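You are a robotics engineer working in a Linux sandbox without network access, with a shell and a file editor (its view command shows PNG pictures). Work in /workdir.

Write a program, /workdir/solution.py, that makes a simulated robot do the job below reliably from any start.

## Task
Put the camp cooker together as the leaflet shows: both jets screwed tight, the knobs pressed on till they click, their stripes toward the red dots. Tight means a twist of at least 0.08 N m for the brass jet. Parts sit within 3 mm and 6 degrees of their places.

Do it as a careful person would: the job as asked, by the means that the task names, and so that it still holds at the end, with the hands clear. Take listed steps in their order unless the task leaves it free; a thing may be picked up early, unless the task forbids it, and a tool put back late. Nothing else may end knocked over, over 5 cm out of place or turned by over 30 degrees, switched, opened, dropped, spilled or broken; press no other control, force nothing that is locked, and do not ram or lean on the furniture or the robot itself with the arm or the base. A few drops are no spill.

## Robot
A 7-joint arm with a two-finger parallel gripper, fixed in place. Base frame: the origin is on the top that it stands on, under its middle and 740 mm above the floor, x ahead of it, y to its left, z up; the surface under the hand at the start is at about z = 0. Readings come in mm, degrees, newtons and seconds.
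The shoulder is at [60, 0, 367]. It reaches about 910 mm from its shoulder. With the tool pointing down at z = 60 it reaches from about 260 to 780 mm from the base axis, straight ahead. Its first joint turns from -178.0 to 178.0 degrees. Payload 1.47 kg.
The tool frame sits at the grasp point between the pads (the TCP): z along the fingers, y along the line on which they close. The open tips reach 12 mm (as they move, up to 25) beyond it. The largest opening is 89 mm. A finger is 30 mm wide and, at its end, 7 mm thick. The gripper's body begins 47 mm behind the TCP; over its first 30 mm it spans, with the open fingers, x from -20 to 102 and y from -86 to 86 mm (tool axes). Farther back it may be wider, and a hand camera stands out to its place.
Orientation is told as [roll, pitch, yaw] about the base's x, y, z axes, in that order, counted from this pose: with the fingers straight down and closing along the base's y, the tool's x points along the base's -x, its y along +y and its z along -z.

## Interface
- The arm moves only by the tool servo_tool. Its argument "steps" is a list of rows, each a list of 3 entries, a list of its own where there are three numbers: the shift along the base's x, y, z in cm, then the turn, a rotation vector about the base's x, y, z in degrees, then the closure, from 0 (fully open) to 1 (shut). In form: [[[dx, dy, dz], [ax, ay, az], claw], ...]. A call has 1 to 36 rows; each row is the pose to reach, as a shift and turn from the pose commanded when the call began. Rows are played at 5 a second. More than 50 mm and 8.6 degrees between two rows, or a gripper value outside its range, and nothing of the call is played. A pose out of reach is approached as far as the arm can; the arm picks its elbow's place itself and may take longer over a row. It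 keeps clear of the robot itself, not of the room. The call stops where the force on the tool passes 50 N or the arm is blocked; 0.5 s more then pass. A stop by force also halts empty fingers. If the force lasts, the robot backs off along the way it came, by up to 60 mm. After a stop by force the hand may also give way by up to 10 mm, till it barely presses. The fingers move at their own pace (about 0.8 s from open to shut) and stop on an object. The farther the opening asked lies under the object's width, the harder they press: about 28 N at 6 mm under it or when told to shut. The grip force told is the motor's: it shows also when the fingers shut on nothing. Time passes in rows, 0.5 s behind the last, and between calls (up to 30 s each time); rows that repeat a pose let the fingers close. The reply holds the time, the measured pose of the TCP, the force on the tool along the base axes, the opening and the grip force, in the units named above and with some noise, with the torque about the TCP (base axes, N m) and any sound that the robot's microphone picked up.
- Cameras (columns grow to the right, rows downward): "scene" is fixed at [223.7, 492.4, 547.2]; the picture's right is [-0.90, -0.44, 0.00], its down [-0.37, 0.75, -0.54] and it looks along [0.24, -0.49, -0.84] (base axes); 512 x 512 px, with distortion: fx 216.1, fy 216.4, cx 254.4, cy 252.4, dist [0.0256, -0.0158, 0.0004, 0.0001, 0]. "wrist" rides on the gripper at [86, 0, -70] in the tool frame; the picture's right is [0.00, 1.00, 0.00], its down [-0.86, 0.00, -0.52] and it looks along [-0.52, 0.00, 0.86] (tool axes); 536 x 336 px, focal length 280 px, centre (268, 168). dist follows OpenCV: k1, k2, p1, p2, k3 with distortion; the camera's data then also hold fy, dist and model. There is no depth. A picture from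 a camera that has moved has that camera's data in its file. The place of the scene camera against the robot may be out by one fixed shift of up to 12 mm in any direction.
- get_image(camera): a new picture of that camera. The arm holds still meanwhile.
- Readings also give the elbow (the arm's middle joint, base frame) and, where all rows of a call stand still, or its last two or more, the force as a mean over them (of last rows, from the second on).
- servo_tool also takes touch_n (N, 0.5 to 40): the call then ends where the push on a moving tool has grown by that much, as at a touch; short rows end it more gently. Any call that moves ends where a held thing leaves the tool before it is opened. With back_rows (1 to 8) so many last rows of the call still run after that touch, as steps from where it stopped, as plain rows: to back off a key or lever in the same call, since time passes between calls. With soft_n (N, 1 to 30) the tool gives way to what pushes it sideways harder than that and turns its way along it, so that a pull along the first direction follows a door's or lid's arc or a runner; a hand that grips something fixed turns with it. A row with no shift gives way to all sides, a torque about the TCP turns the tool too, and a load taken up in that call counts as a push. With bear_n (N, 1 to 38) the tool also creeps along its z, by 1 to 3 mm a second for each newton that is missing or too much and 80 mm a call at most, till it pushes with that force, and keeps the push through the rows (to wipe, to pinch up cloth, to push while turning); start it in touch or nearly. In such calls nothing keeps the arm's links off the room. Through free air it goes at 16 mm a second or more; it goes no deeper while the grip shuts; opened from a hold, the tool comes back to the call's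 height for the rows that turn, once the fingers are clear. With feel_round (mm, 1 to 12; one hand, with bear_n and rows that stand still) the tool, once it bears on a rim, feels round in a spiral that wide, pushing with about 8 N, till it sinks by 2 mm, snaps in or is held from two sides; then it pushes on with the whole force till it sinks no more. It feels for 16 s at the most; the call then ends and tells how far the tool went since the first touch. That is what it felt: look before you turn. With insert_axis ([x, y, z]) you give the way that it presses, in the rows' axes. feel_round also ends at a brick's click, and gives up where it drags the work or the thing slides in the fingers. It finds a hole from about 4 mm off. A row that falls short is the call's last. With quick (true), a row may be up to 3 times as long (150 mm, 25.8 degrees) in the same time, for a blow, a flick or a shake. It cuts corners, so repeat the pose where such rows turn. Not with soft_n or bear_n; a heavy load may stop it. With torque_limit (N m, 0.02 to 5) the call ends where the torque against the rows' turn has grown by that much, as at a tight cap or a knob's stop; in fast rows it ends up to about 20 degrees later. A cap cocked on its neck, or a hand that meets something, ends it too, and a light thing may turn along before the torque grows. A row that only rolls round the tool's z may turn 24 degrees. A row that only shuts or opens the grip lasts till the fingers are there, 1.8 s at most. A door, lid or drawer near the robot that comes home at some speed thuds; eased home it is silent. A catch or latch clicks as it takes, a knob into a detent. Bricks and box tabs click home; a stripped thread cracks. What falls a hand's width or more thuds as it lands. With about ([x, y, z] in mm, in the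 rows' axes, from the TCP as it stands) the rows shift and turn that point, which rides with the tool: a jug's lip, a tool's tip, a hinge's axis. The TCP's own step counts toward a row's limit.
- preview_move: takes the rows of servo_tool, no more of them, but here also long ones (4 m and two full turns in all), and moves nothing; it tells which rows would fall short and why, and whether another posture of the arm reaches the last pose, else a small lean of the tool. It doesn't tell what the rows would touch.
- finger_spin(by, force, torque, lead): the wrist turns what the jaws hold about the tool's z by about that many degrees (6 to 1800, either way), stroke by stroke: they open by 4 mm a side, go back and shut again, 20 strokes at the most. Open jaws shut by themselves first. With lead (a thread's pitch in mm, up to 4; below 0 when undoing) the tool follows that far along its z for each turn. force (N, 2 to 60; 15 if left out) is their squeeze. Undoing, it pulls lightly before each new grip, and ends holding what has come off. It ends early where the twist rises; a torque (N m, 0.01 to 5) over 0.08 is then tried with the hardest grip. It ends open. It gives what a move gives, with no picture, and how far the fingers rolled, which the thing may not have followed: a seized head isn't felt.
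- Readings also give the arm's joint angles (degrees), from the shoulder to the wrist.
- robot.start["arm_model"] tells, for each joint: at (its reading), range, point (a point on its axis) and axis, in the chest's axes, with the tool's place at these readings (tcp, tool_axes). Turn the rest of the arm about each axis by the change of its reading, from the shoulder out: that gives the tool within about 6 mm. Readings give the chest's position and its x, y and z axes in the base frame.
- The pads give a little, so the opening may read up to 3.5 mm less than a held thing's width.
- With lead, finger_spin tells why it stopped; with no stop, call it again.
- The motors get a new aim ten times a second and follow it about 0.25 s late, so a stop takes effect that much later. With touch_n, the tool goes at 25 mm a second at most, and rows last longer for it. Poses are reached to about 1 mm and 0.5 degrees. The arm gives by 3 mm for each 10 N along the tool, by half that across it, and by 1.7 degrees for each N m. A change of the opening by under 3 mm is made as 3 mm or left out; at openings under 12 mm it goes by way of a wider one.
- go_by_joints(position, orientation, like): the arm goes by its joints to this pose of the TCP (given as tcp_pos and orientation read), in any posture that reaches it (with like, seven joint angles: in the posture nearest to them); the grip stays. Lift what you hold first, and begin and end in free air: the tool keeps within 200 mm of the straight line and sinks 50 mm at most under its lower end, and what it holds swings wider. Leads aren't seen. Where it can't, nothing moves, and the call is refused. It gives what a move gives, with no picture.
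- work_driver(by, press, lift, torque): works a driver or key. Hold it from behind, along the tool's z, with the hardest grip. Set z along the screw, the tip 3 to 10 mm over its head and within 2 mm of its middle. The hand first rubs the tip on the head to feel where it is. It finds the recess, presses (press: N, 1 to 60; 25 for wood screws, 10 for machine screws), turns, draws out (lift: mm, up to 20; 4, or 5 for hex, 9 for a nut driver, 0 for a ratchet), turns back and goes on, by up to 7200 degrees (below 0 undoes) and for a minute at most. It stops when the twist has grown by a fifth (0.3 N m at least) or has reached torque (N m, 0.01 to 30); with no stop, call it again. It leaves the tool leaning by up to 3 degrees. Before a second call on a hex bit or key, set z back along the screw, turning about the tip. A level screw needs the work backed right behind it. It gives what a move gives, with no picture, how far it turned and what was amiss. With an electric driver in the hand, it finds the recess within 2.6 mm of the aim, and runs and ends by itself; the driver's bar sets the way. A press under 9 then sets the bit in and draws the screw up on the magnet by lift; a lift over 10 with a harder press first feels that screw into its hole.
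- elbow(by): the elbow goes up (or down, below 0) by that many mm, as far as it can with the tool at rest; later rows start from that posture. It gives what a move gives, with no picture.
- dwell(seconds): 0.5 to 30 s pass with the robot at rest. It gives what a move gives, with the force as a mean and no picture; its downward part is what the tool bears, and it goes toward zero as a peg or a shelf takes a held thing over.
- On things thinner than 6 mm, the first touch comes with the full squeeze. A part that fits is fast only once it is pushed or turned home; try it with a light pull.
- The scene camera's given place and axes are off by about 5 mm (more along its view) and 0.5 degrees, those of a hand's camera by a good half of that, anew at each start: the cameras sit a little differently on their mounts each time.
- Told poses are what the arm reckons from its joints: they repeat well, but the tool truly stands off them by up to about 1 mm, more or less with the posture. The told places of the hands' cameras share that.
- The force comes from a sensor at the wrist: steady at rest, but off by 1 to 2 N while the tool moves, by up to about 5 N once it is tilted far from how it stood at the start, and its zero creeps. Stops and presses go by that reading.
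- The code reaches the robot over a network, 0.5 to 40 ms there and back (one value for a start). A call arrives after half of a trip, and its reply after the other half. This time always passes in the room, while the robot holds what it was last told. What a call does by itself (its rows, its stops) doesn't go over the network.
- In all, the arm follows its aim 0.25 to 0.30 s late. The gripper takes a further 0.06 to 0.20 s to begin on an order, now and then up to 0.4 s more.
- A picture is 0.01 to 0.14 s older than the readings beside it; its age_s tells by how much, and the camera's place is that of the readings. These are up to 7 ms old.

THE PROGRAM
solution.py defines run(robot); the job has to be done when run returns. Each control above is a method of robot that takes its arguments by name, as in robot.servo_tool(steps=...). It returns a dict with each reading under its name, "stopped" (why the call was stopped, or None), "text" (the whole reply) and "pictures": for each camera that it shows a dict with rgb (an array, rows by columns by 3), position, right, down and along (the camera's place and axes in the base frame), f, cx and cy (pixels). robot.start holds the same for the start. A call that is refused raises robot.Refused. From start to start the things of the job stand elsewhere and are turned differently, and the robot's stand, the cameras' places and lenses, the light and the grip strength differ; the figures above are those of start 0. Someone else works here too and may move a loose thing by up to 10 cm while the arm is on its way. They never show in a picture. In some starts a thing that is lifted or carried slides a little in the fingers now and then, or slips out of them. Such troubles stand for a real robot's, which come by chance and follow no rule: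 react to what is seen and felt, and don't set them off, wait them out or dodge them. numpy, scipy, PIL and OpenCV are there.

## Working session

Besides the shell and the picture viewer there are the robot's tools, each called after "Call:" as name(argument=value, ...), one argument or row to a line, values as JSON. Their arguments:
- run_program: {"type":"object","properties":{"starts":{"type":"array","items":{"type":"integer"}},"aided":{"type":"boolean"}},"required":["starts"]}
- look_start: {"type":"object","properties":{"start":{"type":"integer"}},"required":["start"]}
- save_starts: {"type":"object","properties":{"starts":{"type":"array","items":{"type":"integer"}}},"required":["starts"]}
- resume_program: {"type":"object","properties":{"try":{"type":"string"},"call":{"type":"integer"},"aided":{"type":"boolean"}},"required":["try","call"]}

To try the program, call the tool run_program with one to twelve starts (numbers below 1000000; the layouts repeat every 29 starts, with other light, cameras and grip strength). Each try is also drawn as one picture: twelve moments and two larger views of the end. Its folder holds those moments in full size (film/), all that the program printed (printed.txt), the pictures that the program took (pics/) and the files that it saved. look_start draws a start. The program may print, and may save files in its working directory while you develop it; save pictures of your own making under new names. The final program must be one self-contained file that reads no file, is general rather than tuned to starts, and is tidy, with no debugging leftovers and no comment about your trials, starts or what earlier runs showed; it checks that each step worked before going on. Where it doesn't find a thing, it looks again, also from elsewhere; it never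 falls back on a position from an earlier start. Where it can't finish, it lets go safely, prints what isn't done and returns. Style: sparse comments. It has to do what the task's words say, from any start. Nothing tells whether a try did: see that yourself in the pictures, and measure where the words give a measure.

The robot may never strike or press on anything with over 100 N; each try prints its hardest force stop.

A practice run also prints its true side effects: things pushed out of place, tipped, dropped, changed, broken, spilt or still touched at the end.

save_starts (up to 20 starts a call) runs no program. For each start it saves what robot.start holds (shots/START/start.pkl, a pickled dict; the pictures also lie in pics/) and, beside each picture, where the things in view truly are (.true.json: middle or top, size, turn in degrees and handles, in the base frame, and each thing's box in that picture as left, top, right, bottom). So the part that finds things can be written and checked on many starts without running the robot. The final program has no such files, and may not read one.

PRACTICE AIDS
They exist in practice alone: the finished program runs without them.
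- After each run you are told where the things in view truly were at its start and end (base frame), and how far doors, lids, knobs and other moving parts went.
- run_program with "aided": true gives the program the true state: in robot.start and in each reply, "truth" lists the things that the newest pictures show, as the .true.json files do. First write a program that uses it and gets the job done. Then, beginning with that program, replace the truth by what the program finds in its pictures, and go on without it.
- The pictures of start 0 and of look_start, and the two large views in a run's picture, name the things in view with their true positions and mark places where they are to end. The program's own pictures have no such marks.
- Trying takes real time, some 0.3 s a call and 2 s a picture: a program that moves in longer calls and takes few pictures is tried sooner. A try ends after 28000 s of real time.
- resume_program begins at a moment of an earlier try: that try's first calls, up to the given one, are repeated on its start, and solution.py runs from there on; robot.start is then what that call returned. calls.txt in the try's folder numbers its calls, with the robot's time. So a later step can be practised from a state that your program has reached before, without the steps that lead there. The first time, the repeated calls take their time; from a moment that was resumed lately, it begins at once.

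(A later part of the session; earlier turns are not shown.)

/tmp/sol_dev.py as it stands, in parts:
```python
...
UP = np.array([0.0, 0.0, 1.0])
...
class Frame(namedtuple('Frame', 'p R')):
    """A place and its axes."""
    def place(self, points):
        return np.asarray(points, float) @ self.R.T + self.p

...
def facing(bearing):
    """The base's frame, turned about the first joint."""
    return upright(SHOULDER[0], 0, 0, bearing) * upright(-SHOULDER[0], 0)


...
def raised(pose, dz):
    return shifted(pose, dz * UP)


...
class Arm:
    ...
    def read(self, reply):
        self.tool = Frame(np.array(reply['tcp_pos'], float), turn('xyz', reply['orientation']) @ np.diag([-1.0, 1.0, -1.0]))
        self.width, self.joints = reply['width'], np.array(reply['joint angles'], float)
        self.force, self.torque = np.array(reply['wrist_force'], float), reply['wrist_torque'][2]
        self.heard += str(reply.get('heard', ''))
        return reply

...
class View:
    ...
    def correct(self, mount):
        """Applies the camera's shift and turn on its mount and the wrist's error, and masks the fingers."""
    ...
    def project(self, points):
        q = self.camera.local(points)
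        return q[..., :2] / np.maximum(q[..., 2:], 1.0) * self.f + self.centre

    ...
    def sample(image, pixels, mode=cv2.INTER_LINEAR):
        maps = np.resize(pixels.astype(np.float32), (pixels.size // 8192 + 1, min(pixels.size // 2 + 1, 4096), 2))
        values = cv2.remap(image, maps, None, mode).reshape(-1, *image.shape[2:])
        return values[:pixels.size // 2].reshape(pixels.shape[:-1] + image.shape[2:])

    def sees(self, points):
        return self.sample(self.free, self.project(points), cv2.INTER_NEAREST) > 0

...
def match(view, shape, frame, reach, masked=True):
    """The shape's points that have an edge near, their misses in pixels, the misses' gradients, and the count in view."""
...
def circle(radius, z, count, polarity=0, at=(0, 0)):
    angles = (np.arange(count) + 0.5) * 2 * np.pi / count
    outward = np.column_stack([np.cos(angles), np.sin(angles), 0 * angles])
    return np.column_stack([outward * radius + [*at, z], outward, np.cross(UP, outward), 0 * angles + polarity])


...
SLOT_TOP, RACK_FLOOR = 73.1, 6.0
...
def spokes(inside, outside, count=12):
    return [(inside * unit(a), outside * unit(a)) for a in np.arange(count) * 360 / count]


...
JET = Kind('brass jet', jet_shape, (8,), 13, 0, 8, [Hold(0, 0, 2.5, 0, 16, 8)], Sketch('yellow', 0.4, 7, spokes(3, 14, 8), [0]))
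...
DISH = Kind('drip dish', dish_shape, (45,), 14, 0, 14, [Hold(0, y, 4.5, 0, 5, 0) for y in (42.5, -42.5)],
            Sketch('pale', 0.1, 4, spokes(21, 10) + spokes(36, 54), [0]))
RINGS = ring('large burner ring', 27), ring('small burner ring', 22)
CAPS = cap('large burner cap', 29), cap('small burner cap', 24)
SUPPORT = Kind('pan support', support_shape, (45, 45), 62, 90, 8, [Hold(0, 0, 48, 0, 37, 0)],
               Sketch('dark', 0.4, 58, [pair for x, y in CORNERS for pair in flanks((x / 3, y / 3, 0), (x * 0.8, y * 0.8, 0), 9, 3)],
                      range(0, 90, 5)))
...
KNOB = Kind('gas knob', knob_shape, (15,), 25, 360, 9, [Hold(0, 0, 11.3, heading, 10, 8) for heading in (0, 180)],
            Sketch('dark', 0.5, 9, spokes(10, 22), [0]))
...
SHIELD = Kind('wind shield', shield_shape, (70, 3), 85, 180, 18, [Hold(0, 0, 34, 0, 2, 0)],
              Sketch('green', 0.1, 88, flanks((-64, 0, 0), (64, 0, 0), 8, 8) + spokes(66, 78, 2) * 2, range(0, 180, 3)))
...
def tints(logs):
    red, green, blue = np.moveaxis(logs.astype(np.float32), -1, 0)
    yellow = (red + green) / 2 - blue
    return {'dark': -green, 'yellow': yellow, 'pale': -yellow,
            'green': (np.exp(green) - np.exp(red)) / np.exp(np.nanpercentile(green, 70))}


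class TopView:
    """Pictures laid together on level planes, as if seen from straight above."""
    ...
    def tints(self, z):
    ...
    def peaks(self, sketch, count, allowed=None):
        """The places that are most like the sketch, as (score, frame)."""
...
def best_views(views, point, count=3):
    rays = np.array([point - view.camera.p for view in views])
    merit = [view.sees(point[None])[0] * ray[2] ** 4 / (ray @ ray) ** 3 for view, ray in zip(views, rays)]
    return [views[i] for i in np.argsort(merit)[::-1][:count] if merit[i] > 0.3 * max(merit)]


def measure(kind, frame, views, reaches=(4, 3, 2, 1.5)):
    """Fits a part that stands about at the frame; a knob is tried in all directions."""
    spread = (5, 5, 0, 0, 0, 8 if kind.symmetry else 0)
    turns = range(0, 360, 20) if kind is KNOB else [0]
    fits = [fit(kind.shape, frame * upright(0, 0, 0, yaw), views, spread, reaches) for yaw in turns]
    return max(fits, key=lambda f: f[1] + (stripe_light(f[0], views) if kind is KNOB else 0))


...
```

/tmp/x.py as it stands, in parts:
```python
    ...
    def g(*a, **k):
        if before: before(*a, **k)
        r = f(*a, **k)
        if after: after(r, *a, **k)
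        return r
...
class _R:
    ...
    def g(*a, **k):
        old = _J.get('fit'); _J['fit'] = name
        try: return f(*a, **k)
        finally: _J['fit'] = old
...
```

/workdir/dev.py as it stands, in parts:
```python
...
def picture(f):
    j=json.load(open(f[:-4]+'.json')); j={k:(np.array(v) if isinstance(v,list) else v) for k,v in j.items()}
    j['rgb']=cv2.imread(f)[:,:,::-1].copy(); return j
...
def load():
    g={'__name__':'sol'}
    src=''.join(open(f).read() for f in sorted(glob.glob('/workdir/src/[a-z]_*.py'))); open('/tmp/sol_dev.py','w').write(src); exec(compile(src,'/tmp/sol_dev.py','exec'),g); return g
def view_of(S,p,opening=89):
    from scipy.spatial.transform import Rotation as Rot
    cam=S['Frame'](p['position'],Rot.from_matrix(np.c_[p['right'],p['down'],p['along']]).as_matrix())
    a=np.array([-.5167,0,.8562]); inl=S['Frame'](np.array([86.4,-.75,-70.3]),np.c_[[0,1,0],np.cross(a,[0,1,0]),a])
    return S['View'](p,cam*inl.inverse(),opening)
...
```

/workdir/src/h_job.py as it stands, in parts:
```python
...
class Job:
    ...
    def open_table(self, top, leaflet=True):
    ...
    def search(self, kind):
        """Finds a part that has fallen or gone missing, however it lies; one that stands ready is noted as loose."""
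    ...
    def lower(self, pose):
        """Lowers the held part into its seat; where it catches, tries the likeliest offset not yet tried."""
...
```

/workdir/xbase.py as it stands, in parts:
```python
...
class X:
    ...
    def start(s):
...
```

View /workdir/v/a.png

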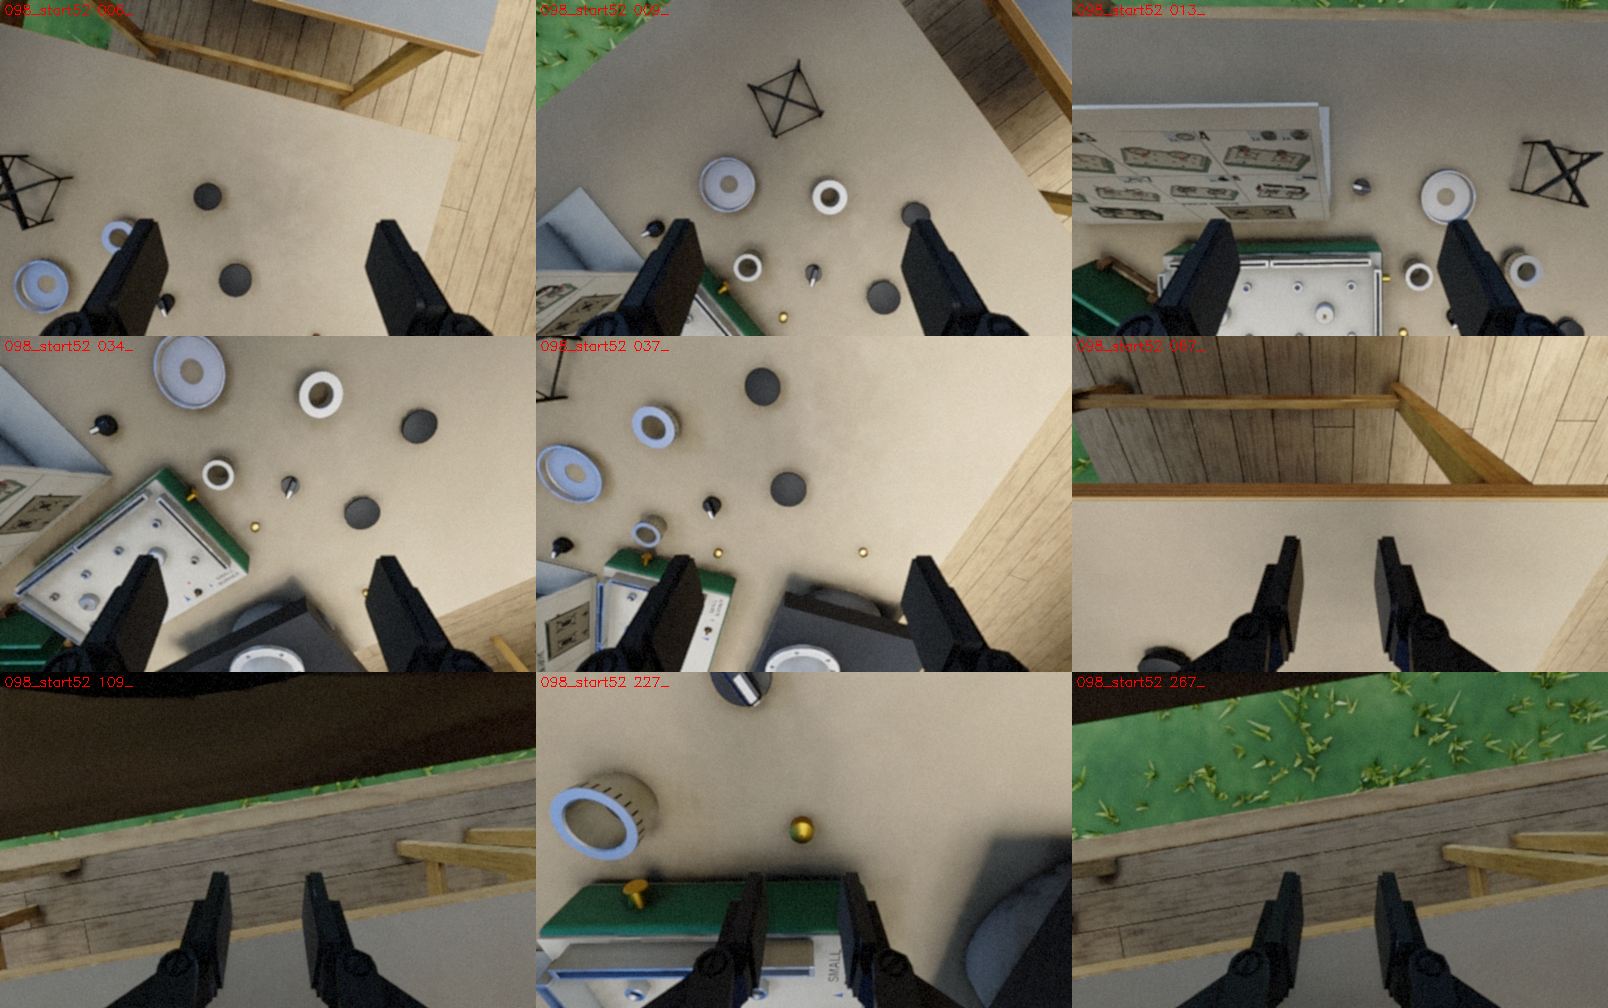

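```bash
cd /workdir && cat src/b_view.py; cat src/c_shapes.py | head -60; ls -d runs/*/ | wc -l; for d in runs/0[6-9]*_start*/; do n=$(ls $d/pics 2>/dev/null | grep -c wrist.png); [ -f $d/snap.json ] && grep -q SURVEY $d/log.txt 2>/dev/null && [ $n -gt 14 ] && echo -n "$(basename $d) "; done; nproc
```

```text
# ---------------------------------------------------------------- pictures

def finger_reach(opening):
    """How far the fingertips reach beyond the TCP."""
    return np.sqrt(55.0 ** 2 - ((opening - 18) / 2) ** 2) - 30


class View:
    """One picture of the hand's camera, and what is read from it."""

    def __init__(self, picture, tool, opening):
        self.rgb = cv2.GaussianBlur(picture['rgb'].astype(np.float32), (0, 0), 0.6)
        self.rgb *= np.clip(155 / (np.percentile(self.rgb[..., 1], 90) + 1), 0.8, 6)
        R = np.column_stack([picture[k] for k in ('right', 'down', 'along')])
        self.told = Frame(np.array(picture['position'], float), Rotation.from_matrix(R).as_matrix())
        self.wrist = Frame(tool.p, np.column_stack([turn('z', polar(tool.p)[1])[:, :2], tool.R[:, 2]]))
        self.camera, self.tool, self.told_tool = self.told, tool, tool
        self.f, self.centre = picture['f'], np.array([picture['cx'], picture['cy']]) - 0.5
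        self.opening = opening
        self.correct(np.zeros(9))

    def correct(self, mount):
        """Applies the camera's shift and turn on its mount and the wrist's error, and masks the fingers."""
        self.tool, camera = (nudged(f, np.r_[0, 0, 0, mount[6:]], self.wrist) for f in (self.told_tool, self.told))
        self.camera = nudged(camera, mount[:6], camera)
        self.free = np.zeros(self.rgb.shape[:2], np.float32)
        self.free[4:-4, 4:-4] = 1
        inner, tip = self.opening / 2, finger_reach(self.opening)
        margin = 0.7 if mount.any() else 3.0
        for side in (-1, 1):
            corners = [(x * (15 + margin), side * (inner + y), tip + z) for x in (-1, 1)
                       for y, z in ((-margin, margin), (7 + margin, margin), (16 + margin, -20), (-margin, -60), (34, -60))]
            hull = cv2.convexHull(self.project(self.tool.place(corners)).round().astype(np.int32))
            cv2.fillConvexPoly(self.free, hull, 0)

    def project(self, points):
        q = self.camera.local(points)
        return q[..., :2] / np.maximum(q[..., 2:], 1.0) * self.f + self.centre

    def on_plane(self, pixels, z):
        rays = np.insert((np.asarray(pixels) - self.centre) / self.f, 2, 1, axis=-1) @ self.camera.R.T
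        return self.camera.p + rays * ((z - self.camera.p[2]) / np.minimum(rays[..., 2:], -1e-3))

    @staticmethod
    def sample(image, pixels, mode=cv2.INTER_LINEAR):
        maps = np.resize(pixels.astype(np.float32), (pixels.size // 8192 + 1, min(pixels.size // 2 + 1, 4096), 2))
        values = cv2.remap(image, maps, None, mode).reshape(-1, *image.shape[2:])
        return values[:pixels.size // 2].reshape(pixels.shape[:-1] + image.shape[2:])

    def sees(self, points):
        return self.sample(self.free, self.project(points), cv2.INTER_NEAREST) > 0

    def edges(self, rows, reach):
        """Looks across each model edge for the picture's edge: its pixel, normal and strength."""
        points, outward, along, polarity = rows[:, :3], rows[:, 3:6], rows[:, 6:9], rows[:, 9:]
        at = self.project(points)
        normal = (self.project(points + 0.1 * along) - at)[:, ::-1] * [-1, 1]
        normal /= np.linalg.norm(normal, axis=1, keepdims=True) + 1e-9
        normal *= np.where(((self.project(points + 0.1 * outward) - at) * normal).sum(1, keepdims=True) < 0, -1, 1)
        offsets = np.arange(-reach - 1, reach + 1.01, 0.5)
        profile = self.sample(self.rgb, at[:, None] + offsets[:, None] * normal[:, None], cv2.INTER_CUBIC)
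        step, offsets = profile[:, 2:] - profile[:, :-2], offsets[1:-1]
        slope = np.where(polarity == 0, np.sqrt((step ** 2).mean(2)), polarity * step.mean(2))
        peak = (slope[:, 1:-1] >= slope[:, 2:]) & (slope[:, 1:-1] > slope[:, :-2])
        merit = peak * np.sqrt(np.maximum(slope[:, 1:-1], 0)) * np.exp(-0.7 * (offsets[1:-1] / reach) ** 2)
        k = merit.argmax(1) + 1
        a, b, c = (slope[np.arange(len(k)), k + i] for i in (-1, 0, 1))
        found = at + normal * (offsets[k] + np.clip(0.25 * (a - c) / (a - 2 * b + c - 1e-6), -0.5, 0.5))[:, None]
        return found, normal, b * (merit.max(1) > 0)


def moved(rows, frame):
    return np.column_stack([frame.place(rows[:, :3]), rows[:, 3:6] @ frame.R.T, rows[:, 6:9] @ frame.R.T, rows[:, 9]])


def match(view, shape, frame, reach, masked=True):
    """The shape's points that have an edge near, their misses in pixels, the misses' gradients, and the count in view."""
    rows = moved(shape(frame.local(view.camera.p)), frame)
    rows = rows[view.sees(rows[:, :3]) | (not masked)]
    found, normal, strength = view.edges(rows, reach)
    keep = (strength > 5) & ((view.sample(view.free, found, cv2.INTER_NEAREST) > 0) | (not masked))
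    points, found, normal = rows[keep, :3], found[keep], normal[keep]
    q = view.camera.local(points)
    gradient = np.column_stack([normal, -(normal * q[:, :2]).sum(1) / q[:, 2]]) * view.f / q[:, 2:]
    return points, ((view.project(points) - found) * normal).sum(1), gradient @ view.camera.R.T, len(rows)


def lever(points, gradient, centre, R):
    """How the misses change with a shift and a turn about the centre, along the axes R."""
    return np.column_stack([gradient @ R, np.radians(np.cross(points - centre, gradient) @ R)])


def robust_step(jacobian, miss, scale, spread, taken):
    step = np.zeros(len(spread))
    stiffness = (0.3 + scale) ** 2 / np.maximum(spread, 1e-4) ** 2
    for i in range(6):
        weighted = jacobian.T / (1 + ((miss + jacobian @ step) / (scale * (3, 2, 1)[min(i, 2)])) ** 2) ** 2
        step = -np.linalg.solve(weighted @ jacobian + np.diag(stiffness), weighted @ miss + stiffness * taken)
    return step


def nudged(frame, step, pivot):
    R = Rotation.from_rotvec(pivot.R @ step[3:], degrees=True).as_matrix()
    return Frame(pivot.p + pivot.R @ step[:3] + R @ (frame.p - pivot.p), R @ frame.R)


def agreement(shape, frame, views):
    """The share of the shape's visible edges that the pictures show where they should be."""
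    found = [match(view, shape, frame, 1.5) for view in views]
    return sum((np.abs(m[1]) < 0.9).sum() for m in found) / max(sum(m[3] for m in found), 12)


def fit(shape, frame, views, spread, reaches=(5, 3, 2, 1.5, 1.5), pivot=None):
    """Moves the shape onto the pictures' edges; spread tells how free each shift and turn is."""
    pivot, taken, start = pivot or frame, np.zeros(6), frame
    for reach in reaches:
        points, miss, gradient = (np.concatenate(part) for part in list(zip(*(match(v, shape, frame, reach) for v in views)))[:3])
        centre = pivot.p + pivot.R @ taken[:3]
        taken = taken + robust_step(lever(points, gradient, centre, pivot.R), miss, reach / 3, np.array(spread, float), taken)
        frame = nudged(start, taken, pivot)
    return frame, agreement(shape, frame, views)


def calibrate(shape, frames, views):
    """Finds the camera's error on its mount, and the shape's place, from where each view alone puts the shape."""
    spread = np.array([20, 20, 0.3, 1e-3, 1e-3, 5, 3, 3, 3, 0.3, 0.3, 0.3, 0.2, 0.2, 0.7])
    start = upright(*frames[0].p[:2], 0, frames[0].yaw)
    models = [shape(alone.local(view.camera.p))[:, :3] for view, alone in zip(views, frames)]
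    models = [model[view.sees(alone.place(model))] for view, alone, model in zip(views, frames, models)]
    pixels = [view.project(alone.place(model)) for view, alone, model in zip(views, frames, models)]

    def apply(x):
        for view in views:
            view.correct(x[6:])
        return nudged(start, x[:6], start)

    def misses(x):
        frame = apply(x * spread)
        return np.concatenate([x] + [0.1 * (v.project(frame.place(m)) - u).ravel() for v, m, u in zip(views, models, pixels)])

    taken = least_squares(misses, np.zeros(15), max_nfev=8).x * spread
    for reach in (4, 4, 3, 2, 1.5, 1.5):
        frame, jacobians, offsets = apply(taken), [], []
        for view in views:
            points, miss, gradient, _ = match(view, shape, frame, reach)
            jacobians.append(np.column_stack([lever(points, gradient, frame.p, start.R),
                                              -lever(points, gradient, *view.camera),
                                              -lever(points, gradient, *view.wrist)[:, 3:]]))
            offsets.append(miss)
            points, miss, gradient, _ = match(view, open_fingers, view.tool, reach, masked=False)
            jacobians.append(np.pad(-lever(points, gradient, *view.camera), ((0, 0), (6, 3))))
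            offsets.append(miss)
        taken = taken + robust_step(np.vstack(jacobians), np.concatenate(offsets), reach / 3, spread, taken)
    frame = apply(taken)
    return upright(*frame.p[:2], 0, frame.yaw), taken[6:]


# ---------------------------------------------------------------- shapes
# A shape maps the eye's place to rows of: point, outward, along, polarity (1: darker inside).

def circle(radius, z, count, polarity=0, at=(0, 0)):
    angles = (np.arange(count) + 0.5) * 2 * np.pi / count
    outward = np.column_stack([np.cos(angles), np.sin(angles), 0 * angles])
    return np.column_stack([outward * radius + [*at, z], outward, np.cross(UP, outward), 0 * angles + polarity])


def stroke(a, b, outward, count, polarity):
    a, b = np.array(a, float), np.array(b, float)
    points = np.linspace(a, b, count + 2)[1:-1]
    return np.column_stack([points, np.tile([*outward, *(b - a) / np.linalg.norm(b - a), polarity], (count, 1))])


def polygon(corners, z, counts, polarity):
    points = [np.array([*c, z], float) for c in corners]
    return np.vstack([stroke(a, b, np.cross(b - a, UP) / np.linalg.norm(b - a), n, polarity)
                      for a, b, n in zip(points, points[1:] + points[:1], counts * 2)])


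def rectangle(x, y, half_x, half_y, z, counts, polarity):
    return polygon([(x - half_x, y - half_y), (x + half_x, y - half_y), (x + half_x, y + half_y), (x - half_x, y + half_y)],
                   z, counts, polarity)


def outline(eye, profile, count, polarity):
    """The silhouette, from above, of a turned part with the given radii at the given heights."""
    rings = np.array([circle(radius, z, count, polarity) for radius, z in profile])
    slant = ((rings[..., :3] - eye) * rings[..., 3:6]).sum(2) / (eye[2] - rings[..., 2])
    return rings[slant.argmax(0), np.arange(count)]


def rod(eye, a, b, radius, count, polarity=1):
    a, b = np.array(a, float), np.array(b, float)
    side = np.cross(b - a, a - eye)
    side /= np.linalg.norm(side) + 1e-9
    return np.vstack([stroke(a + s * radius * side, b + s * radius * side, s * side, count, polarity) for s in (-1, 1)])


def bar(eye, a, b, half_width, height, count):
    """The silhouette of a level bar whose top runs from a to b."""
    a, b = np.array(a, float), np.array(b, float)
    side = np.cross(b - a, UP) / np.linalg.norm(b - a)
    rows = []
    for outward in (side, -side):
        shift = outward * half_width - UP * height * ((eye - a) @ outward > half_width)
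        rows.append(stroke(a + shift, b + shift, outward, count, 1))
    return np.vstack(rows)


def drum(*profile):
    return np.vstack([circle(radius, z, 24)[:, :3] for radius, z in profile])


def box(half_x, half_y, low, high):
    return np.array([(x, y, z) for x in (-half_x, half_x) for y in (-half_y, half_y) for z in (low, high)], float)

208
068_start61 068_start62 068_start63 068_start64 068_start65 068_start66 070_start67 070_start68 070_start69 070_start70 070_start71 070_start72 071_start73 071_start76 071_start87 071_start88 071_start89 071_start90 071_start91 071_start92 072_start87 073_start93 073_start94 073_start95 073_start96 074_start100 074_start97 074_start98 074_start99 075_start101 075_start102 075_start103 075_start104 075_start105 075_start106 075_start97 080_start116 080_start117 080_start118 080_start119 081_start117 081_start120 081_start121 081_start122 081_start123 081_start97 082_start124 082_start127 086_start24 089_start103 097_start49 097_start50 097_start51 097_start53 097_start55 098_start52 098_start54 098_start56 098_start57 098_start78 098_start79 098_start80 098_start84 2
```

```bash
cd /workdir && ls runs/098_start52 runs/098_start52/pics | head -20; cat runs/098_start52/pics/006_wrist.json; ls t_*.py; cat t_rest.py | head -30; cat src/f_stray.py
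```

```text
runs/098_start52:
calls.txt
film
film.png
log.txt
pics
printed.txt
snap.json
solution.py

runs/098_start52/pics:
000_scene.json
000_scene.png
000_wrist.json
000_wrist.png
006_wrist.json
006_wrist.png
009_wrist.json
009_wrist.png
013_wrist.json
{"position": [185.4, -498.3, 472.8], "right": [-0.9704, -0.2414, -0.0009], "down": [-0.2411, 0.9689, 0.056], "along": [-0.0127, 0.0545, -0.9984], "f": 280.4, "cx": 268.0, "cy": 168.0, "age_s": 0.031}t_again.py
t_again2.py
t_cal.py
t_cal2.py
t_cal3.py
t_case.py
t_find.py
t_fing.py
t_fuse.py
t_jet.py
t_leaf.py
t_leaf2.py
t_leaf3.py
t_lean.py
t_plan.py
t_plate.py
t_rest.py
t_route.py
t_slide.py
t_stray.py
t_surv.py
t_tab.py
import dev,glob,json,numpy as np,re
from multiprocessing import Pool
S=dev.load(); globals().update(S); __name__='x'
K={k.name:k for k in (JET,DISH,*RINGS,*CAPS,SUPPORT,KNOB,SHIELD)}
def F(f): return f and Frame(np.array(f[0]),np.array(f[1]))
def job_of(d):
    j=Job.__new__(Job); j.case,j.leaflet=F(d['case']),F(d['leaflet']); j.loose=[Part(K[n],F(f)) for n,f in d['loose']]
    j.table=[np.array(p) for p in d['table']]; j.rack=[F(f) for f in d['rack']]; j.done,j.todo=list(STEPS[:d['done']]),list(STEPS[d['done']:]); return j
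def snaps(step):
    out={}
    for f in sorted(glob.glob('runs/*/snap.json')):
        D=[d for d in json.load(open(f)).values() if d['done']==step and len(d['loose'])==16-step and d['leaflet']]
        if D: out[int(re.search(r'start(\d+)',f)[1])%29]=D[0]
    return out
def one(a):
    n,d=a; j=job_of(d); part=[p for p in j.loose if p.kind is CAPS[0]][0]; j.loose.remove(part) if False else None
    b=j.blocks(part); fr=Frame(np.array([400.,0,15]),turn('y',180)); r=plan_regrip(Part(CAPS[0],fr),np.array(STAND_BLOCKS,float))
    pts=np.vstack([hand_points(57),tool_at(r.pose).local(fr.place(BODIES[CAPS[0]].corners))])
    p=plan_rest(part.frame.p,r.lean,0,pts,b,j.table)
    return '%d:%s'%(n,p and '%d,%d t%d'%(*p.p[:2],round(twist(p))))
import sys
if sys.argv[0].endswith('t_rest.py'): print(' | '.join(map(one,sorted(snaps(6).items()))))


# ---------------------------------------------------------------- finding a part that fell

def no_marks(eye):
    return np.zeros((0, 10))


def underside(radius, polarity):
    return lambda eye: circle(radius, 0, 16, polarity) if eye[2] < -0.3 * np.linalg.norm(eye) else no_marks(eye)


def ring_marks(eye):
    return circle(16.2, 34 * (eye[2] > 0), 24) if abs(eye[2]) > 0.3 * np.linalg.norm(eye) else no_marks(eye)


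def knob_marks(eye):
    return rectangle(7.5, 0, 6.05, 2.05, 25, [7, 2], -1) if eye[2] > 0.3 * np.linalg.norm(eye) else underside(3.3, 1)(eye)


class Body:
    """A part in any position: its convex pieces, the marks within its outline, and the tilts and spins that it may lie at."""

    def __init__(self, kind, pieces, marks, tilts, spins=(0,), outline=None):
        self.corners, self.marks, self.outline = np.vstack(pieces), marks, outline or solid(pieces)
        self.middle, self.size = kind.height / 2 * UP, np.ptp(self.corners, axis=0).max()
        self.kind, self.tilts, self.spins = kind, tilts, spins

    def shape(self, eye):
        return np.vstack([self.outline(eye), self.marks(eye)])

    def lowest(self, frame):
        return frame.place(self.corners)[:, 2].min()

    def lies(self, tilt, step):
        """Frames at the tilt, with the part's middle over the origin and its lowest corner level with it."""
        yaws, spins = (np.arange(0, 360, step), self.spins) if tilt % 180 else (np.arange(0, self.kind.symmetry or 1, step), [0])
        turns = [turn('ZYZ', [yaw, tilt, spin]) for yaw in yaws for spin in spins]
        return [Frame(-R @ self.middle * [1, 1, 0] - (self.corners @ R[2]).min() * UP, R) for R in turns]


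BODIES = {body.kind: body for body in (
    Body(JET, [drum((7.8, 0), (7.8, 10.7), (6.4, 11.9), (3, 13))], underside(3.3, 1), (0, 45, 90, 180)),
    Body(DISH, [drum((40, 0), (45.1, 14))], lambda eye: dish_shape(eye)[48:], (0, 15, 30)),
    *(Body(kind, [drum((19.5, 0), (19.5, 19)), drum((kind.half[0], 19), (kind.half[0], 34))], ring_marks, (0, 25, 80, 180))
      for kind in RINGS),
    *(Body(kind, [drum((15.3, 0), (15.3, 7)), drum((kind.half[0], 7), (kind.half[0], 13), (12, 15))], underside(15.3, 0),
           (0, 25, 160, 180)) for kind in CAPS),
    Body(SUPPORT, [box(44, 44, 0, 62)], no_marks, (0,), outline=support_shape),
    Body(KNOB, [drum((14.7, 0), (14.7, 10.4)), box(14.3, 3.7, 10.4, 25)], knob_marks, (0, 45, 90, 125, 180), (0, 90)),
    Body(SHIELD, [np.vstack([box(70, 1, 0, 85), box(70, 3, 81, 83)])], lambda eye: rod(eye, (-70, 0, 82), (70, 0, 82), 3, 16, 0),
         (2, 18, 34, 50, 68, 88), (90,)))}


def contrast(kind, frame, views, shifts, reach):
    """How well the part's outline parts its tint from the ground, for each shift of the frame."""
    total, count = np.zeros(len(shifts)), np.zeros(len(shifts))
    for view, layers in views:
        near = np.flatnonzero(view.sees(frame.p + shifts))
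        if len(near):
            camera = view.camera.p - shifts[near].mean(0)
            rows = moved(BODIES[kind].outline(frame.local(camera)), frame)
            inner, outer = (view.sample(layers, view.project(shifts[near, None] + rows[:, :3] + d * rows[:, 3:6]))
                            for d in (-min(reach, 1 if kind is SUPPORT else 9), reach))
            seen, step = inner[..., 0] * outer[..., 0], inner - outer
            merit = np.clip(step[..., 1] / kind.sketch.contrast, -1, 1)
            if kind.sketch.tint == 'pale':
                merit = np.maximum(merit, np.minimum(np.abs(step[..., 2]) / 0.2, 1) * inner[..., 3] * 0.7)
            total[near] += (merit * seen).mean(1)
            count[near] += seen.mean(1)
    return total / np.maximum(count, 1.5)


def layered(kind, view):
    tint = tints(np.log(view.rgb + 8))
    grey = (np.abs(tint['yellow'] - np.percentile(tint['yellow'], 15)) < 0.12) & (tint['dark'] < -4.2)
    return view, np.dstack([view.free, tint[kind.sketch.tint], tint['dark'], grey]).astype(np.float32)


def grid(reach, step, heights):
    span = np.arange(-(reach // step), reach // step + 1) * step
    return np.array([(x, y, z) for x in span for y in span for z in heights], float)


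def likely_places(kind, views, places, count):
    """The places, well apart, at which the part is most likely to rest."""
    body, layers, found = BODIES[kind], [layered(kind, view) for view in views], []
    lies = [lie for tilt in body.tilts for lie in body.lies(tilt, 1400 / body.size + 2)]
    merit = np.max([contrast(kind, lie, layers, places, body.size / 14 + 2) for lie in lies], axis=0)
    for _ in range(count):
        found.append(places[merit.argmax()])
        merit[np.linalg.norm(places - found[-1], axis=1) < body.size / 2 + 8] = -1
    return found


def ground(case, points):
    return DECK * np.all(np.abs(case.local(points)[..., :2]) < [172, 105], axis=-1)


def lie_of(kind, views, place, floor):
    """How a part that rests near the place lies, as (merit, frame)."""
    body, layers, results = BODIES[kind], [layered(kind, view) for view in views], []
    step = 1.2 + body.size / 50
    shifts = place + grid(4 * step, step, np.arange(max(floor - place[2], -20), 25 if place[2] else 9, 4))
    for tilt in body.tilts:
        lies = body.lies(tilt, min(1000 / body.size, 24))
        merit = np.array([contrast(kind, lie, layers, shifts, step + 0.5) for lie in lies])
        starts = []
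        for i in np.argsort(-merit.max(1)):
            if len(starts) < 4 and all(np.abs(lies[i].R - other.R).max() > 0.7 for other in starts):
                starts.append(lies[i]._replace(p=lies[i].p + shifts[merit[i].argmax()]))
        for frame in starts:
            spread = (3, 3, 3, 10, 10, 15 * bool(kind.symmetry))
            frame, share = fit(body.shape, frame, views, spread, (5, 4, 3, 2, 2, 1.5), frame._replace(p=frame.place(body.middle)))
            marks = sum((np.abs(m[1]) < 0.9).sum() - 0.4 * m[3] for m in (match(v, body.marks, frame, 1.5) for v in views))
            sunk = max(floor - body.lowest(frame) - 2, 0)
            tint = contrast(kind, frame, layers, np.zeros((1, 3)), 2)[0]
            results.append((share + tint + np.clip(marks / 150, -0.2, 0.2) - sunk / 12, frame))
    return max(results, key=lambda result: result[0])


def stray_places(kind, point, reach, front, case, known):
    """Where a part may have come to rest: on the table, the cooker or a tall part, but not where its like is known to be."""
    places = point * [1, 1, 0] + grid(reach, 3 + BODIES[kind].size / 16, [0])
    places[:, 2] = ground(case, places)
    beside_stand = (places[:, 0] > 137) | (np.abs(places[:, 1] - 42) > 170)
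    places = places[beside_stand & (polar(places.T)[0] < 850) & (front.local(places)[:, 0] > -150)]
    perches = []
    for other in known:
        apart = np.linalg.norm((places - other.frame.p)[:, :2], axis=1)
        if other.kind in (SUPPORT, SHIELD, RACK) and BODIES[kind].size > 40:
            perches += [[x, y, other.frame.p[2] + other.kind.height] for x, y, _ in places[apart < 60]]
        if any({kind, other.kind} <= alike for alike in ({kind}, {*RINGS}, {*CAPS, KNOB})):
            places = places[apart > max(min(other.kind.half), 12)]
    return np.vstack([places, *perches])


def find_stray(kind, views, point, reach, front, case, known, seat):
    """The likeliest frame, within reach of the point, of a part that is none of the known ones, as (merit, frame)."""
    middle, places = BODIES[kind].middle, likely_places(kind, views, stray_places(kind, point, reach, front, case, known), 3)
    if np.linalg.norm((seat.p - point)[:2]) < 100:
        places.append(seat.p)
    places += [other.frame.place([0, side, RACK.height]) for other in known for side in (-22, 22)
               if kind is other.kind is SHIELD and other.frame.p[2] < DECK / 2 and np.linalg.norm((other.frame.p - point)[:2]) < 70]
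    found = [lie_of(kind, views, place, ground(case, place)) for place in places]
    for other in known:
        if other.kind is kind:
            found = [(merit, frame) for merit, frame in found if np.linalg.norm(frame.place(middle) - other.frame.place(middle)) > 13
                     and not (kind is SHIELD and np.all(np.abs(other.frame.local(frame.p)) < [70, 12, 30]))]
        elif other.frame.p[2] < DECK / 2:
            found = [(merit, frame) for merit, frame in found if merit > 1.25 or np.linalg.norm((frame.place(middle) - other.frame.p)[:2]) > 18]
    return max(found, key=lambda f: f[0] - np.linalg.norm((f[1].p - point)[:2]) / 400 * (reach < 300), default=(0, None))
```

```bash
cd /workdir && cat > t_cand.py <<'E'
import dev,glob,json,re,os,pickle,sys,numpy as np
from multiprocessing import Pool
S=dev.load(); globals().update(S); __name__='__main__'
K={k.name:k for k in (JET,DISH,*RINGS,*CAPS,SUPPORT,KNOB,SHIELD)}
def F(f): return f and Frame(np.array(f[0]),np.array(f[1]))
def survey_of(d):
    L=open(d+'log.txt').read().split('\n'); l=[x for x in L if 'SURVEY' in x]
    if not l or not l[0].startswith('[') : return None
    n=int(re.search(r'#(\d+)',l[0])[1]); fs=sorted(glob.glob(d+'pics/*wrist.png'),key=lambda f:int(os.path.basename(f).split('_')[0]))
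    snap=list(json.load(open(d+'snap.json')).values())
    if n<14 or len(fs)<=n or not snap or snap[0]['done']: return None
    s=snap[0]; views=[dev.view_of(S,dev.picture(f)) for f in fs[n-13:n+1]]
    for v in views: v.correct(np.array(s['mount']))
    j=Job.__new__(Job); j.case,j.leaflet,j.front=F(s['case']),F(s['leaflet']),facing(s.get('front',0))
    return j,views
def one(d):
    r=survey_of(d)
    if not r: return None
    j,views=r; top=TopView(views,j.front,(-150,-800),(850,800)); allowed=j.open_table(top); out=[]
    for kind in K.values():
        for score,frame in top.peaks(kind.sketch,14 if kind is JET else 8,allowed):
            vs=best_views(views,frame.p+kind.height*UP)
            if not vs: continue
            f2,share=measure(kind,raised(frame,RACK_FLOOR*(kind is SHIELD)),vs)
            ex=None
            if kind is JET:
                ex=[]
                for v in best_views(views,frame.p,5):
                    y=tints(np.log(v.rgb+8))['yellow']
                    P=f2.place(np.array([circle(r,7,16)[:,:3] for r in (3,14,22)]))
                    ex.append((v.sample(y,v.project(P)),v.sees(P)))
            out.append((kind.name,score,share,f2.p.tolist(),frame.p.tolist(),ex))
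    return d,out
if sys.argv[0].endswith('t_cand.py'):
    D=[d for d in sorted(glob.glob('runs/0[5-9]*_start*/')+glob.glob('runs/1*_start*/')) if os.path.exists(d+'snap.json') and os.path.exists(d+'log.txt')]
    with Pool(2) as p: R=[r for r in p.map(one,D,1) if r]
    pickle.dump(R,open('cand.pkl','wb')); print(len(R))
E
time timeout 570 python3 t_cand.py
```

```text
real	9m30.045s
user	0m0.975s
sys	0m0.184s
```

```bash
cd /workdir && pkill -f t_cand.py; mkdir -p cand && python3 - <<'E'
s=open('t_cand.py').read()
s=s[:s.index("    with Pool(2)")]+'''    import time
    for d in D[::-1][int(sys.argv[1])::2]:
        f='cand/'+d.split('/')[1]+'.pkl'
        if not os.path.exists(f):
            t=time.time(); pickle.dump(one(d),open(f,'wb')); print(d,round(time.time()-t),flush=True)
'''
open('t_cand.py','w').write(s)
E
export OMP_NUM_THREADS=1 OPENBLAS_NUM_THREADS=1; (nohup python3 t_cand.py 0 > /tmp/c0.txt 2>&1 &); (nohup python3 t_cand.py 1 > /tmp/c1.txt 2>&1 &); sleep 120; cat /tmp/c0.txt /tmp/c1.txt
```

```text
runs/098_start84/ 16
runs/098_start79/ 18
runs/098_start57/ 18
runs/098_start54/ 19
runs/097_start55/ 20
runs/097_start51/ 20
runs/098_start80/ 17
runs/098_start78/ 19
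runs/098_start56/ 20
runs/098_start52/ 21
runs/097_start53/ 20
runs/097_start50/ 18
runs/096_start103/ 0
runs/094_start103/ 0
runs/091_start103/ 0
runs/089_start103/ 0
```

```bash
cd /workdir && ./py <<'E'
import pickle,numpy as np
np.set_printoptions(precision=2,suppress=True,linewidth=200)
d,out=pickle.load(open('cand/098_start52.pkl','rb'))
for n,score,share,p,p0,ex in out:
    if n=='brass jet':
        c=[ (y[0].mean()-y[1])[s[1]] for y,s in ex]
        print('%.2f %.2f'%(score,share),np.round(p[:2]),[ '%.2f/%.2f'%(np.sort(x)[min(1,len(x)-1)],np.median(x)) for x in c if len(x)])
E
sleep 520; cat /tmp/c0.txt /tmp/c1.txt | wc -l; pgrep -f t_cand.py
```

```text
0.84 0.26 [347. 421.] ['0.13/0.48', '0.28/0.45', '-0.04/0.28', '0.28/0.43', '-0.16/-0.08']
0.82 0.32 [292. 331.] ['-0.02/0.30', '0.27/0.40', '0.18/0.30', '0.19/0.42', '0.27/0.37']
0.80 0.53 [308. 447.] ['0.16/0.27', '0.23/0.33', '0.26/0.36', '0.04/0.24']
0.78 0.47 [  83. -606.] ['-0.22/0.38']
0.78 0.28 [-106. -746.] ['-0.30/0.13']
0.78 0.44 [836. -96.] ['0.32/0.36']
0.77 0.20 [388. 396.] ['0.15/0.35', '-0.09/0.13', '0.47/0.58', '0.31/0.39', '0.06/0.19']
0.76 0.28 [ 832. -189.] ['0.11/0.42']
0.74 0.19 [ 632. -601.] ['0.15/0.52']
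0.72 0.22 [  93. -734.] ['-0.08/0.23']
0.71 1.00 [ 261. -115.] ['0.21/0.22', '0.24/0.25', '0.15/0.17', '0.13/0.15', '0.28/0.31']
0.71 0.31 [  34. -738.] ['-0.03/0.43']
0.70 0.41 [ -69. -745.] ['-0.34/0.20']
0.70 0.44 [  70. -738.] ['-0.05/0.37']
108
```

```bash
cd /workdir && cat > t_cand2.py <<'E'
import pickle,numpy as np,glob,re,collections
np.set_printoptions(precision=2,suppress=True,linewidth=200)
R=[r for r in (pickle.load(open(f,'rb')) for f in sorted(glob.glob('cand/*.pkl'))) if r]
def picks(d):
    L=open(d+'log.txt').read().split('\n'); out=[]; cur=None
    for l in L:
        m=re.match(r'\[.*?\] ([A-Z ]+) \[\s*(\S+)\s+(\S+?)\s*\] cost',l)
        if m: cur=(m[1].lower(),float(m[2]),float(m[3]))
        if '    width' in l and cur: out.append(cur); cur=None
    return out
T=collections.defaultdict(list)
for d in glob.glob('runs/*_start*/'):
    try: T[int(re.search(r'start(\d+)',d)[1])%29]+=picks(d)
    except FileNotFoundError: pass
def real(d,n,p): return any(k==n and np.hypot(x-p[0],y-p[1])<12 for k,x,y in T[int(re.search(r'start(\d+)',d)[1])%29])
if __name__=='__main__':
  print(len(R))
  for name in sorted({o[0] for o in R[0][1]}):
    good=[(o[1],o[2],d) for d,out in R for o in out if o[0]==name and real(d,name,o[3])]
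    bad=[(o[1],o[2],d,np.round(o[3][:2]),[k for k in {x[0] for x in out} if real(d,k,o[3])]) for d,out in R for o in out if o[0]==name and not real(d,name,o[3])]
    print(name,len(good),'worst real',['%.2f/%.2f %s'%(a,b,d[5:-1]) for a,b,d in sorted(good,key=lambda g:g[0]**2*g[1])[:6]])
    print('     best false',['%.2f/%.2f %s %s'%(a,b,d[5:-1],p) for a,b,d,p,k in sorted([b for b in bad if not b[4]],key=lambda g:-g[0]**2*g[1])[:7]])
E
python3 t_cand2.py
```

```text
59
brass jet 117 worst real ['0.78/0.47 081_start117', '0.71/1.00 098_start52', '0.76/0.97 080_start117', '0.79/1.00 068_start63', '0.84/0.92 070_start68', '0.83/0.97 070_start68']
     best false ['0.82/0.72 081_start120 [ 820. -181.]', '0.87/0.62 097_start49 [ 821. -180.]', '0.92/0.56 098_start56 [ 827. -207.]', '0.84/0.66 070_start72 [826. 209.]', '0.83/0.66 073_start94 [  62. -574.]', '0.83/0.62 071_start76 [ 822. -179.]', '0.78/0.69 071_start92 [  81. -656.]']
drip dish 118 worst real ['1.00/0.69 075_start105', '1.00/0.75 097_start50', '1.00/0.75 068_start61', '1.00/0.76 068_start64', '1.00/0.76 068_start61', '1.00/0.79 097_start53']
     best false ['0.71/0.29 098_start57 [431. 488.]', '0.81/0.20 075_start97 [381. 261.]', '0.82/0.20 074_start97 [380. 263.]', '0.71/0.26 080_start116 [509. 423.]', '0.80/0.20 071_start92 [398. 340.]', '0.59/0.36 081_start123 [ 255. -587.]', '0.77/0.20 070_start72 [442. 310.]']
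gas knob 118 worst real ['0.95/0.53 068_start61', '1.00/0.53 075_start105', '0.95/0.65 098_start56', '0.93/0.72 097_start50', '1.00/0.65 075_start105', '0.85/0.96 097_start55']
     best false ['1.00/0.46 070_start69 [  49. -236.]', '1.00/0.44 068_start62 [ 298. -131.]', '1.00/0.43 081_start120 [ 299. -131.]', '1.00/0.43 071_start91 [ 299. -132.]', '1.00/0.42 074_start98 [  47. -237.]', '1.00/0.42 074_start99 [ 283. -180.]', '0.93/0.49 080_start119 [  80. -592.]']
large burner cap 59 worst real ['0.97/0.74 068_start61', '0.96/0.78 075_start105', '0.92/0.98 071_start87', '0.93/0.99 073_start94', '0.93/1.00 081_start123', '0.94/0.98 097_start49']
     best false ['0.56/0.52 070_start67 [774. 401.]', '0.58/0.44 097_start53 [ 511. -371.]', '0.60/0.38 086_start24 [ 518. -366.]', '0.55/0.44 098_start78 [ 107. -577.]', '0.50/0.50 071_start76 [ 108. -578.]', '0.49/0.50 070_start69 [ 105. -578.]', '0.51/0.46 081_start120 [ 109. -577.]']
large burner ring 59 worst real ['0.94/0.68 071_start89', '0.98/0.67 075_start105', '0.97/0.70 097_start50', '0.99/0.71 080_start118', '1.00/0.74 068_start61', '1.00/0.82 097_start53']
     best false ['0.55/0.42 098_start78 [ 106. -243.]', '0.62/0.26 074_start100 [424. 635.]', '0.54/0.33 073_start94 [355. 468.]', '0.46/0.44 071_start88 [ 767. -330.]', '0.65/0.22 070_start71 [426. 638.]', '0.54/0.30 068_start62 [427. 515.]', '0.42/0.47 074_start100 [ 160. -654.]']
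pan support 118 worst real ['0.93/0.52 068_start61', '0.95/0.62 075_start105', '0.98/0.62 097_start50', '0.81/0.93 070_start69', '0.82/0.92 068_start66', '0.84/0.89 098_start57']
     best false ['0.74/0.43 074_start100 [ 180. -593.]', '0.73/0.41 074_start98 [ 182. -593.]', '0.73/0.40 075_start105 [ 182. -593.]', '0.70/0.41 070_start69 [ 179. -593.]', '0.73/0.38 068_start62 [ 178. -592.]', '0.70/0.41 080_start119 [ 179. -592.]', '0.73/0.38 080_start119 [ 131. -592.]']
small burner cap 59 worst real ['0.99/0.72 075_start105', '0.99/0.76 068_start61', '1.00/0.81 097_start50', '0.93/0.99 097_start49', '0.97/0.94 098_start56', '1.00/0.91 074_start99']
     best false ['0.75/0.41 097_start55 [406. 429.]', '0.72/0.41 098_start84 [406. 430.]', '0.75/0.34 080_start116 [413. 427.]', '0.72/0.32 074_start99 [389. 496.]', '0.68/0.35 080_start117 [ -19. -767.]', '0.67/0.36 071_start87 [413. 426.]', '0.76/0.28 098_start79 [279. 277.]']
small burner ring 59 worst real ['0.94/0.66 075_start105', '0.85/0.86 074_start99', '0.92/0.77 097_start50', '0.94/0.75 068_start61', '0.89/0.89 098_start56', '0.90/0.91 068_start64']
     best false ['0.52/0.29 071_start76 [440. 508.]', '0.37/0.55 074_start100 [ 166. -651.]', '0.33/0.68 081_start97 [ 798. -303.]', '0.38/0.51 080_start119 [  68. -655.]', '0.41/0.41 075_start102 [109. 258.]', '0.55/0.22 098_start80 [  74. -368.]', '0.40/0.41 081_start123 [ 283. -609.]']
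wind shield 236 worst real ['0.75/0.66 071_start87', '0.93/0.44 075_start105', '0.91/0.54 098_start56', '0.95/0.53 068_start62', '0.92/0.57 071_start91', '0.93/0.57 068_start61']
     best false ['0.88/0.43 081_start123 [403. 287.]', '0.82/0.43 070_start68 [444. 286.]', '0.88/0.36 080_start118 [ 315. -153.]', '0.68/0.60 075_start103 [477. 318.]', '0.77/0.47 070_start72 [419. 277.]', '0.86/0.36 097_start55 [ 341. -146.]', '0.87/0.34 068_start63 [ 332. -146.]']
```

```bash
cd /workdir && cat > t_cand3.py <<'E'
from t_cand import *
from t_cand2 import real,R
import time
def one3(d):
    j,views=survey_of(d); top=TopView(views,j.front,(-150,-800),(850,800)); allowed=j.open_table(top); res=[]
    for sk in (JET.sketch, JET.sketch._replace(pairs=spokes(4,13,12)), JET.sketch._replace(pairs=spokes(4,13,12),contrast=0.25)):
        out=[]
        for i,(score,frame) in enumerate(top.peaks(sk,40,allowed)):
            vs=best_views(views,frame.p+13*UP)
            if vs:
                f2,share=measure(JET,frame,vs); out.append((i,score,share,f2.p[:2].round(),real(d,'brass jet',f2.p),len(vs)))
        res.append(out)
    return d,res
if sys.argv[0].endswith('t_cand3.py'):
    k=int(sys.argv[1]); pickle.dump([one3(d) for d,_ in R[k::2]],open(f'cand3_{k}.pkl','wb'))
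E
export OMP_NUM_THREADS=1 OPENBLAS_NUM_THREADS=1; time (timeout 560 python3 t_cand3.py 0 & timeout 560 python3 t_cand3.py 1; wait); ./py <<'E'
import pickle,numpy as np
R=pickle.load(open('cand3_0.pkl','rb'))+pickle.load(open('cand3_1.pkl','rb'))
for v in range(3):
    print('variant',v,'ranks',sorted([o[0] for d,r in R for o in r[v] if o[4]])[-8:],'missing',[d for d,r in R if sum(o[4] for o in r[v])<2])
    print('  real shares',np.round(sorted(o[2] for d,r in R for o in r[v] if o[4])[:8],2),'false',np.round(sorted(o[2] for d,r in R for o in r[v] if not o[4])[-12:],2))
    for name,m in (('s2h',lambda o:o[1]**2*o[2]),('sh',lambda o:o[1]*o[2]),('sh2',lambda o:o[1]*o[2]**2)):
        M=sorted((sorted([m(o) for o in r[v] if o[4]]+[0,0])[-2]/max([m(o) for o in r[v] if not o[4]]+[.01]),d[5:-1]) for d,r in R)
        print('  ',name,['%.2f %s'%x for x in M[:5]])
E
```

```text
variant 0 ranks [1, 1, 2, 2, 2, 3, 10, 37] missing []
  real shares [0.47 0.68 0.72 0.73 0.73 0.75 0.77 0.77] false [0.74 0.75 0.75 0.75 0.75 0.75 0.75 0.78 0.81 0.81 0.83 0.84]
   s2h ['0.77 098_start52', '0.99 081_start117', '1.58 097_start49', '1.64 068_start63', '1.70 070_start68']
   sh ['1.00 081_start117', '1.21 098_start52', '1.51 081_start120', '1.51 068_start61', '1.55 073_start94']
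   sh2 ['0.96 081_start117', '1.62 068_start61', '1.80 086_start24', '1.85 081_start120', '1.88 081_start121']
variant 1 ranks [1, 1, 1, 1, 3, 5, 8, 37] missing []
  real shares [0.68 0.72 0.73 0.73 0.75 0.77 0.77 0.78] false [0.75 0.75 0.75 0.75 0.75 0.78 0.78 0.78 0.81 0.81 0.88 0.95]
   s2h ['0.93 098_start52', '1.99 068_start66', '2.01 097_start49', '2.04 073_start96', '2.13 070_start68']
   sh ['1.33 098_start52', '1.62 086_start24', '1.65 068_start61', '1.68 073_start94', '1.71 074_start100']
   sh2 ['1.90 068_start63', '1.93 086_start24', '1.94 068_start61', '2.04 075_start105', '2.16 073_start94']
variant 2 ranks [1, 1, 2, 2, 3, 7, 10, 31] missing []
  real shares [0.68 0.71 0.72 0.73 0.75 0.77 0.78 0.79] false [0.75 0.75 0.75 0.75 0.78 0.78 0.81 0.81 0.83 0.88 0.94 0.95]
   s2h ['0.94 098_start52', '1.52 097_start53', '1.57 098_start56', '1.74 073_start94', '1.75 068_start66']
   sh ['1.33 098_start52', '1.42 086_start24', '1.43 068_start61', '1.50 073_start94', '1.52 097_start53']
   sh2 ['1.51 068_start61', '1.56 086_start24', '1.61 071_start87', '1.68 068_start63', '1.76 075_start106']
real	1m35.125s
user	2m58.392s
sys	0m4.447s
```

```bash
cd /workdir && ./py <<'E'
from t_cand2 import *
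N={'brass jet':2,'drip dish':2,'gas knob':2,'pan support':2,'wind shield':4}
for name,m in (('s2h',lambda o:o[1]**2*o[2]),('sh',lambda o:(o[1]*o[2])**1.5),('sh2',lambda o:o[1]*o[2]**2)):
    A=[];B=[]
    for d,out in R:
        ok=[o for o in out if o[1]>.45 and o[2]>.4]
        for o in out:
            if real(d,o[0],o[3]):
                # rival of another kind at the same place
                riv=[m(x) for x in ok if x[0]!=o[0] and np.hypot(x[3][0]-o[3][0],x[3][1]-o[3][1])<20]
                if riv: A.append((m(o)/max(riv),o[0],d[5:-1]))
                f=[m(x) for x in ok if x[0]==o[0] and not any(real(d,k,x[3]) for k in {y[0] for y in out})]
                if f and o[0]!='brass jet': B.append((m(o)/max(f),o[0],d[5:-1]))
    print(name); print('  same place',['%.2f %s %s'%x for x in sorted(A)[:5]]); print('  elsewhere',['%.2f %s %s'%x for x in sorted(B)[:6]])
E
```

```text
s2h
  same place ['1.49 small burner ring 074_start99', '1.82 small burner cap 068_start61', '1.88 drip dish 075_start106', '1.99 small burner ring 075_start101', '1.99 drip dish 068_start66']
  elsewhere ['1.67 gas knob 097_start55', '1.82 gas knob 070_start69', '1.85 gas knob 071_start91', '1.91 gas knob 068_start62', '1.91 wind shield 081_start123', '1.93 gas knob 071_start91']
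sh
  same place ['1.96 small burner cap 068_start61', '2.31 small burner ring 074_start99', '2.41 drip dish 075_start106', '2.55 drip dish 073_start94', '2.71 drip dish 075_start106']
  elsewhere ['2.04 wind shield 068_start63', '2.05 wind shield 075_start102', '2.06 wind shield 075_start103', '2.08 wind shield 075_start102', '2.17 wind shield 070_start72', '2.19 pan support 068_start61']
sh2
  same place ['2.11 small burner cap 068_start61', '3.02 drip dish 073_start94', '3.09 drip dish 075_start106', '3.26 drip dish 071_start73', '3.29 pan support 075_start102']
  elsewhere ['1.84 wind shield 075_start103', '1.85 wind shield 075_start102', '1.88 wind shield 068_start63', '1.90 wind shield 075_start102', '1.99 pan support 068_start61', '2.17 wind shield 075_start103']
```

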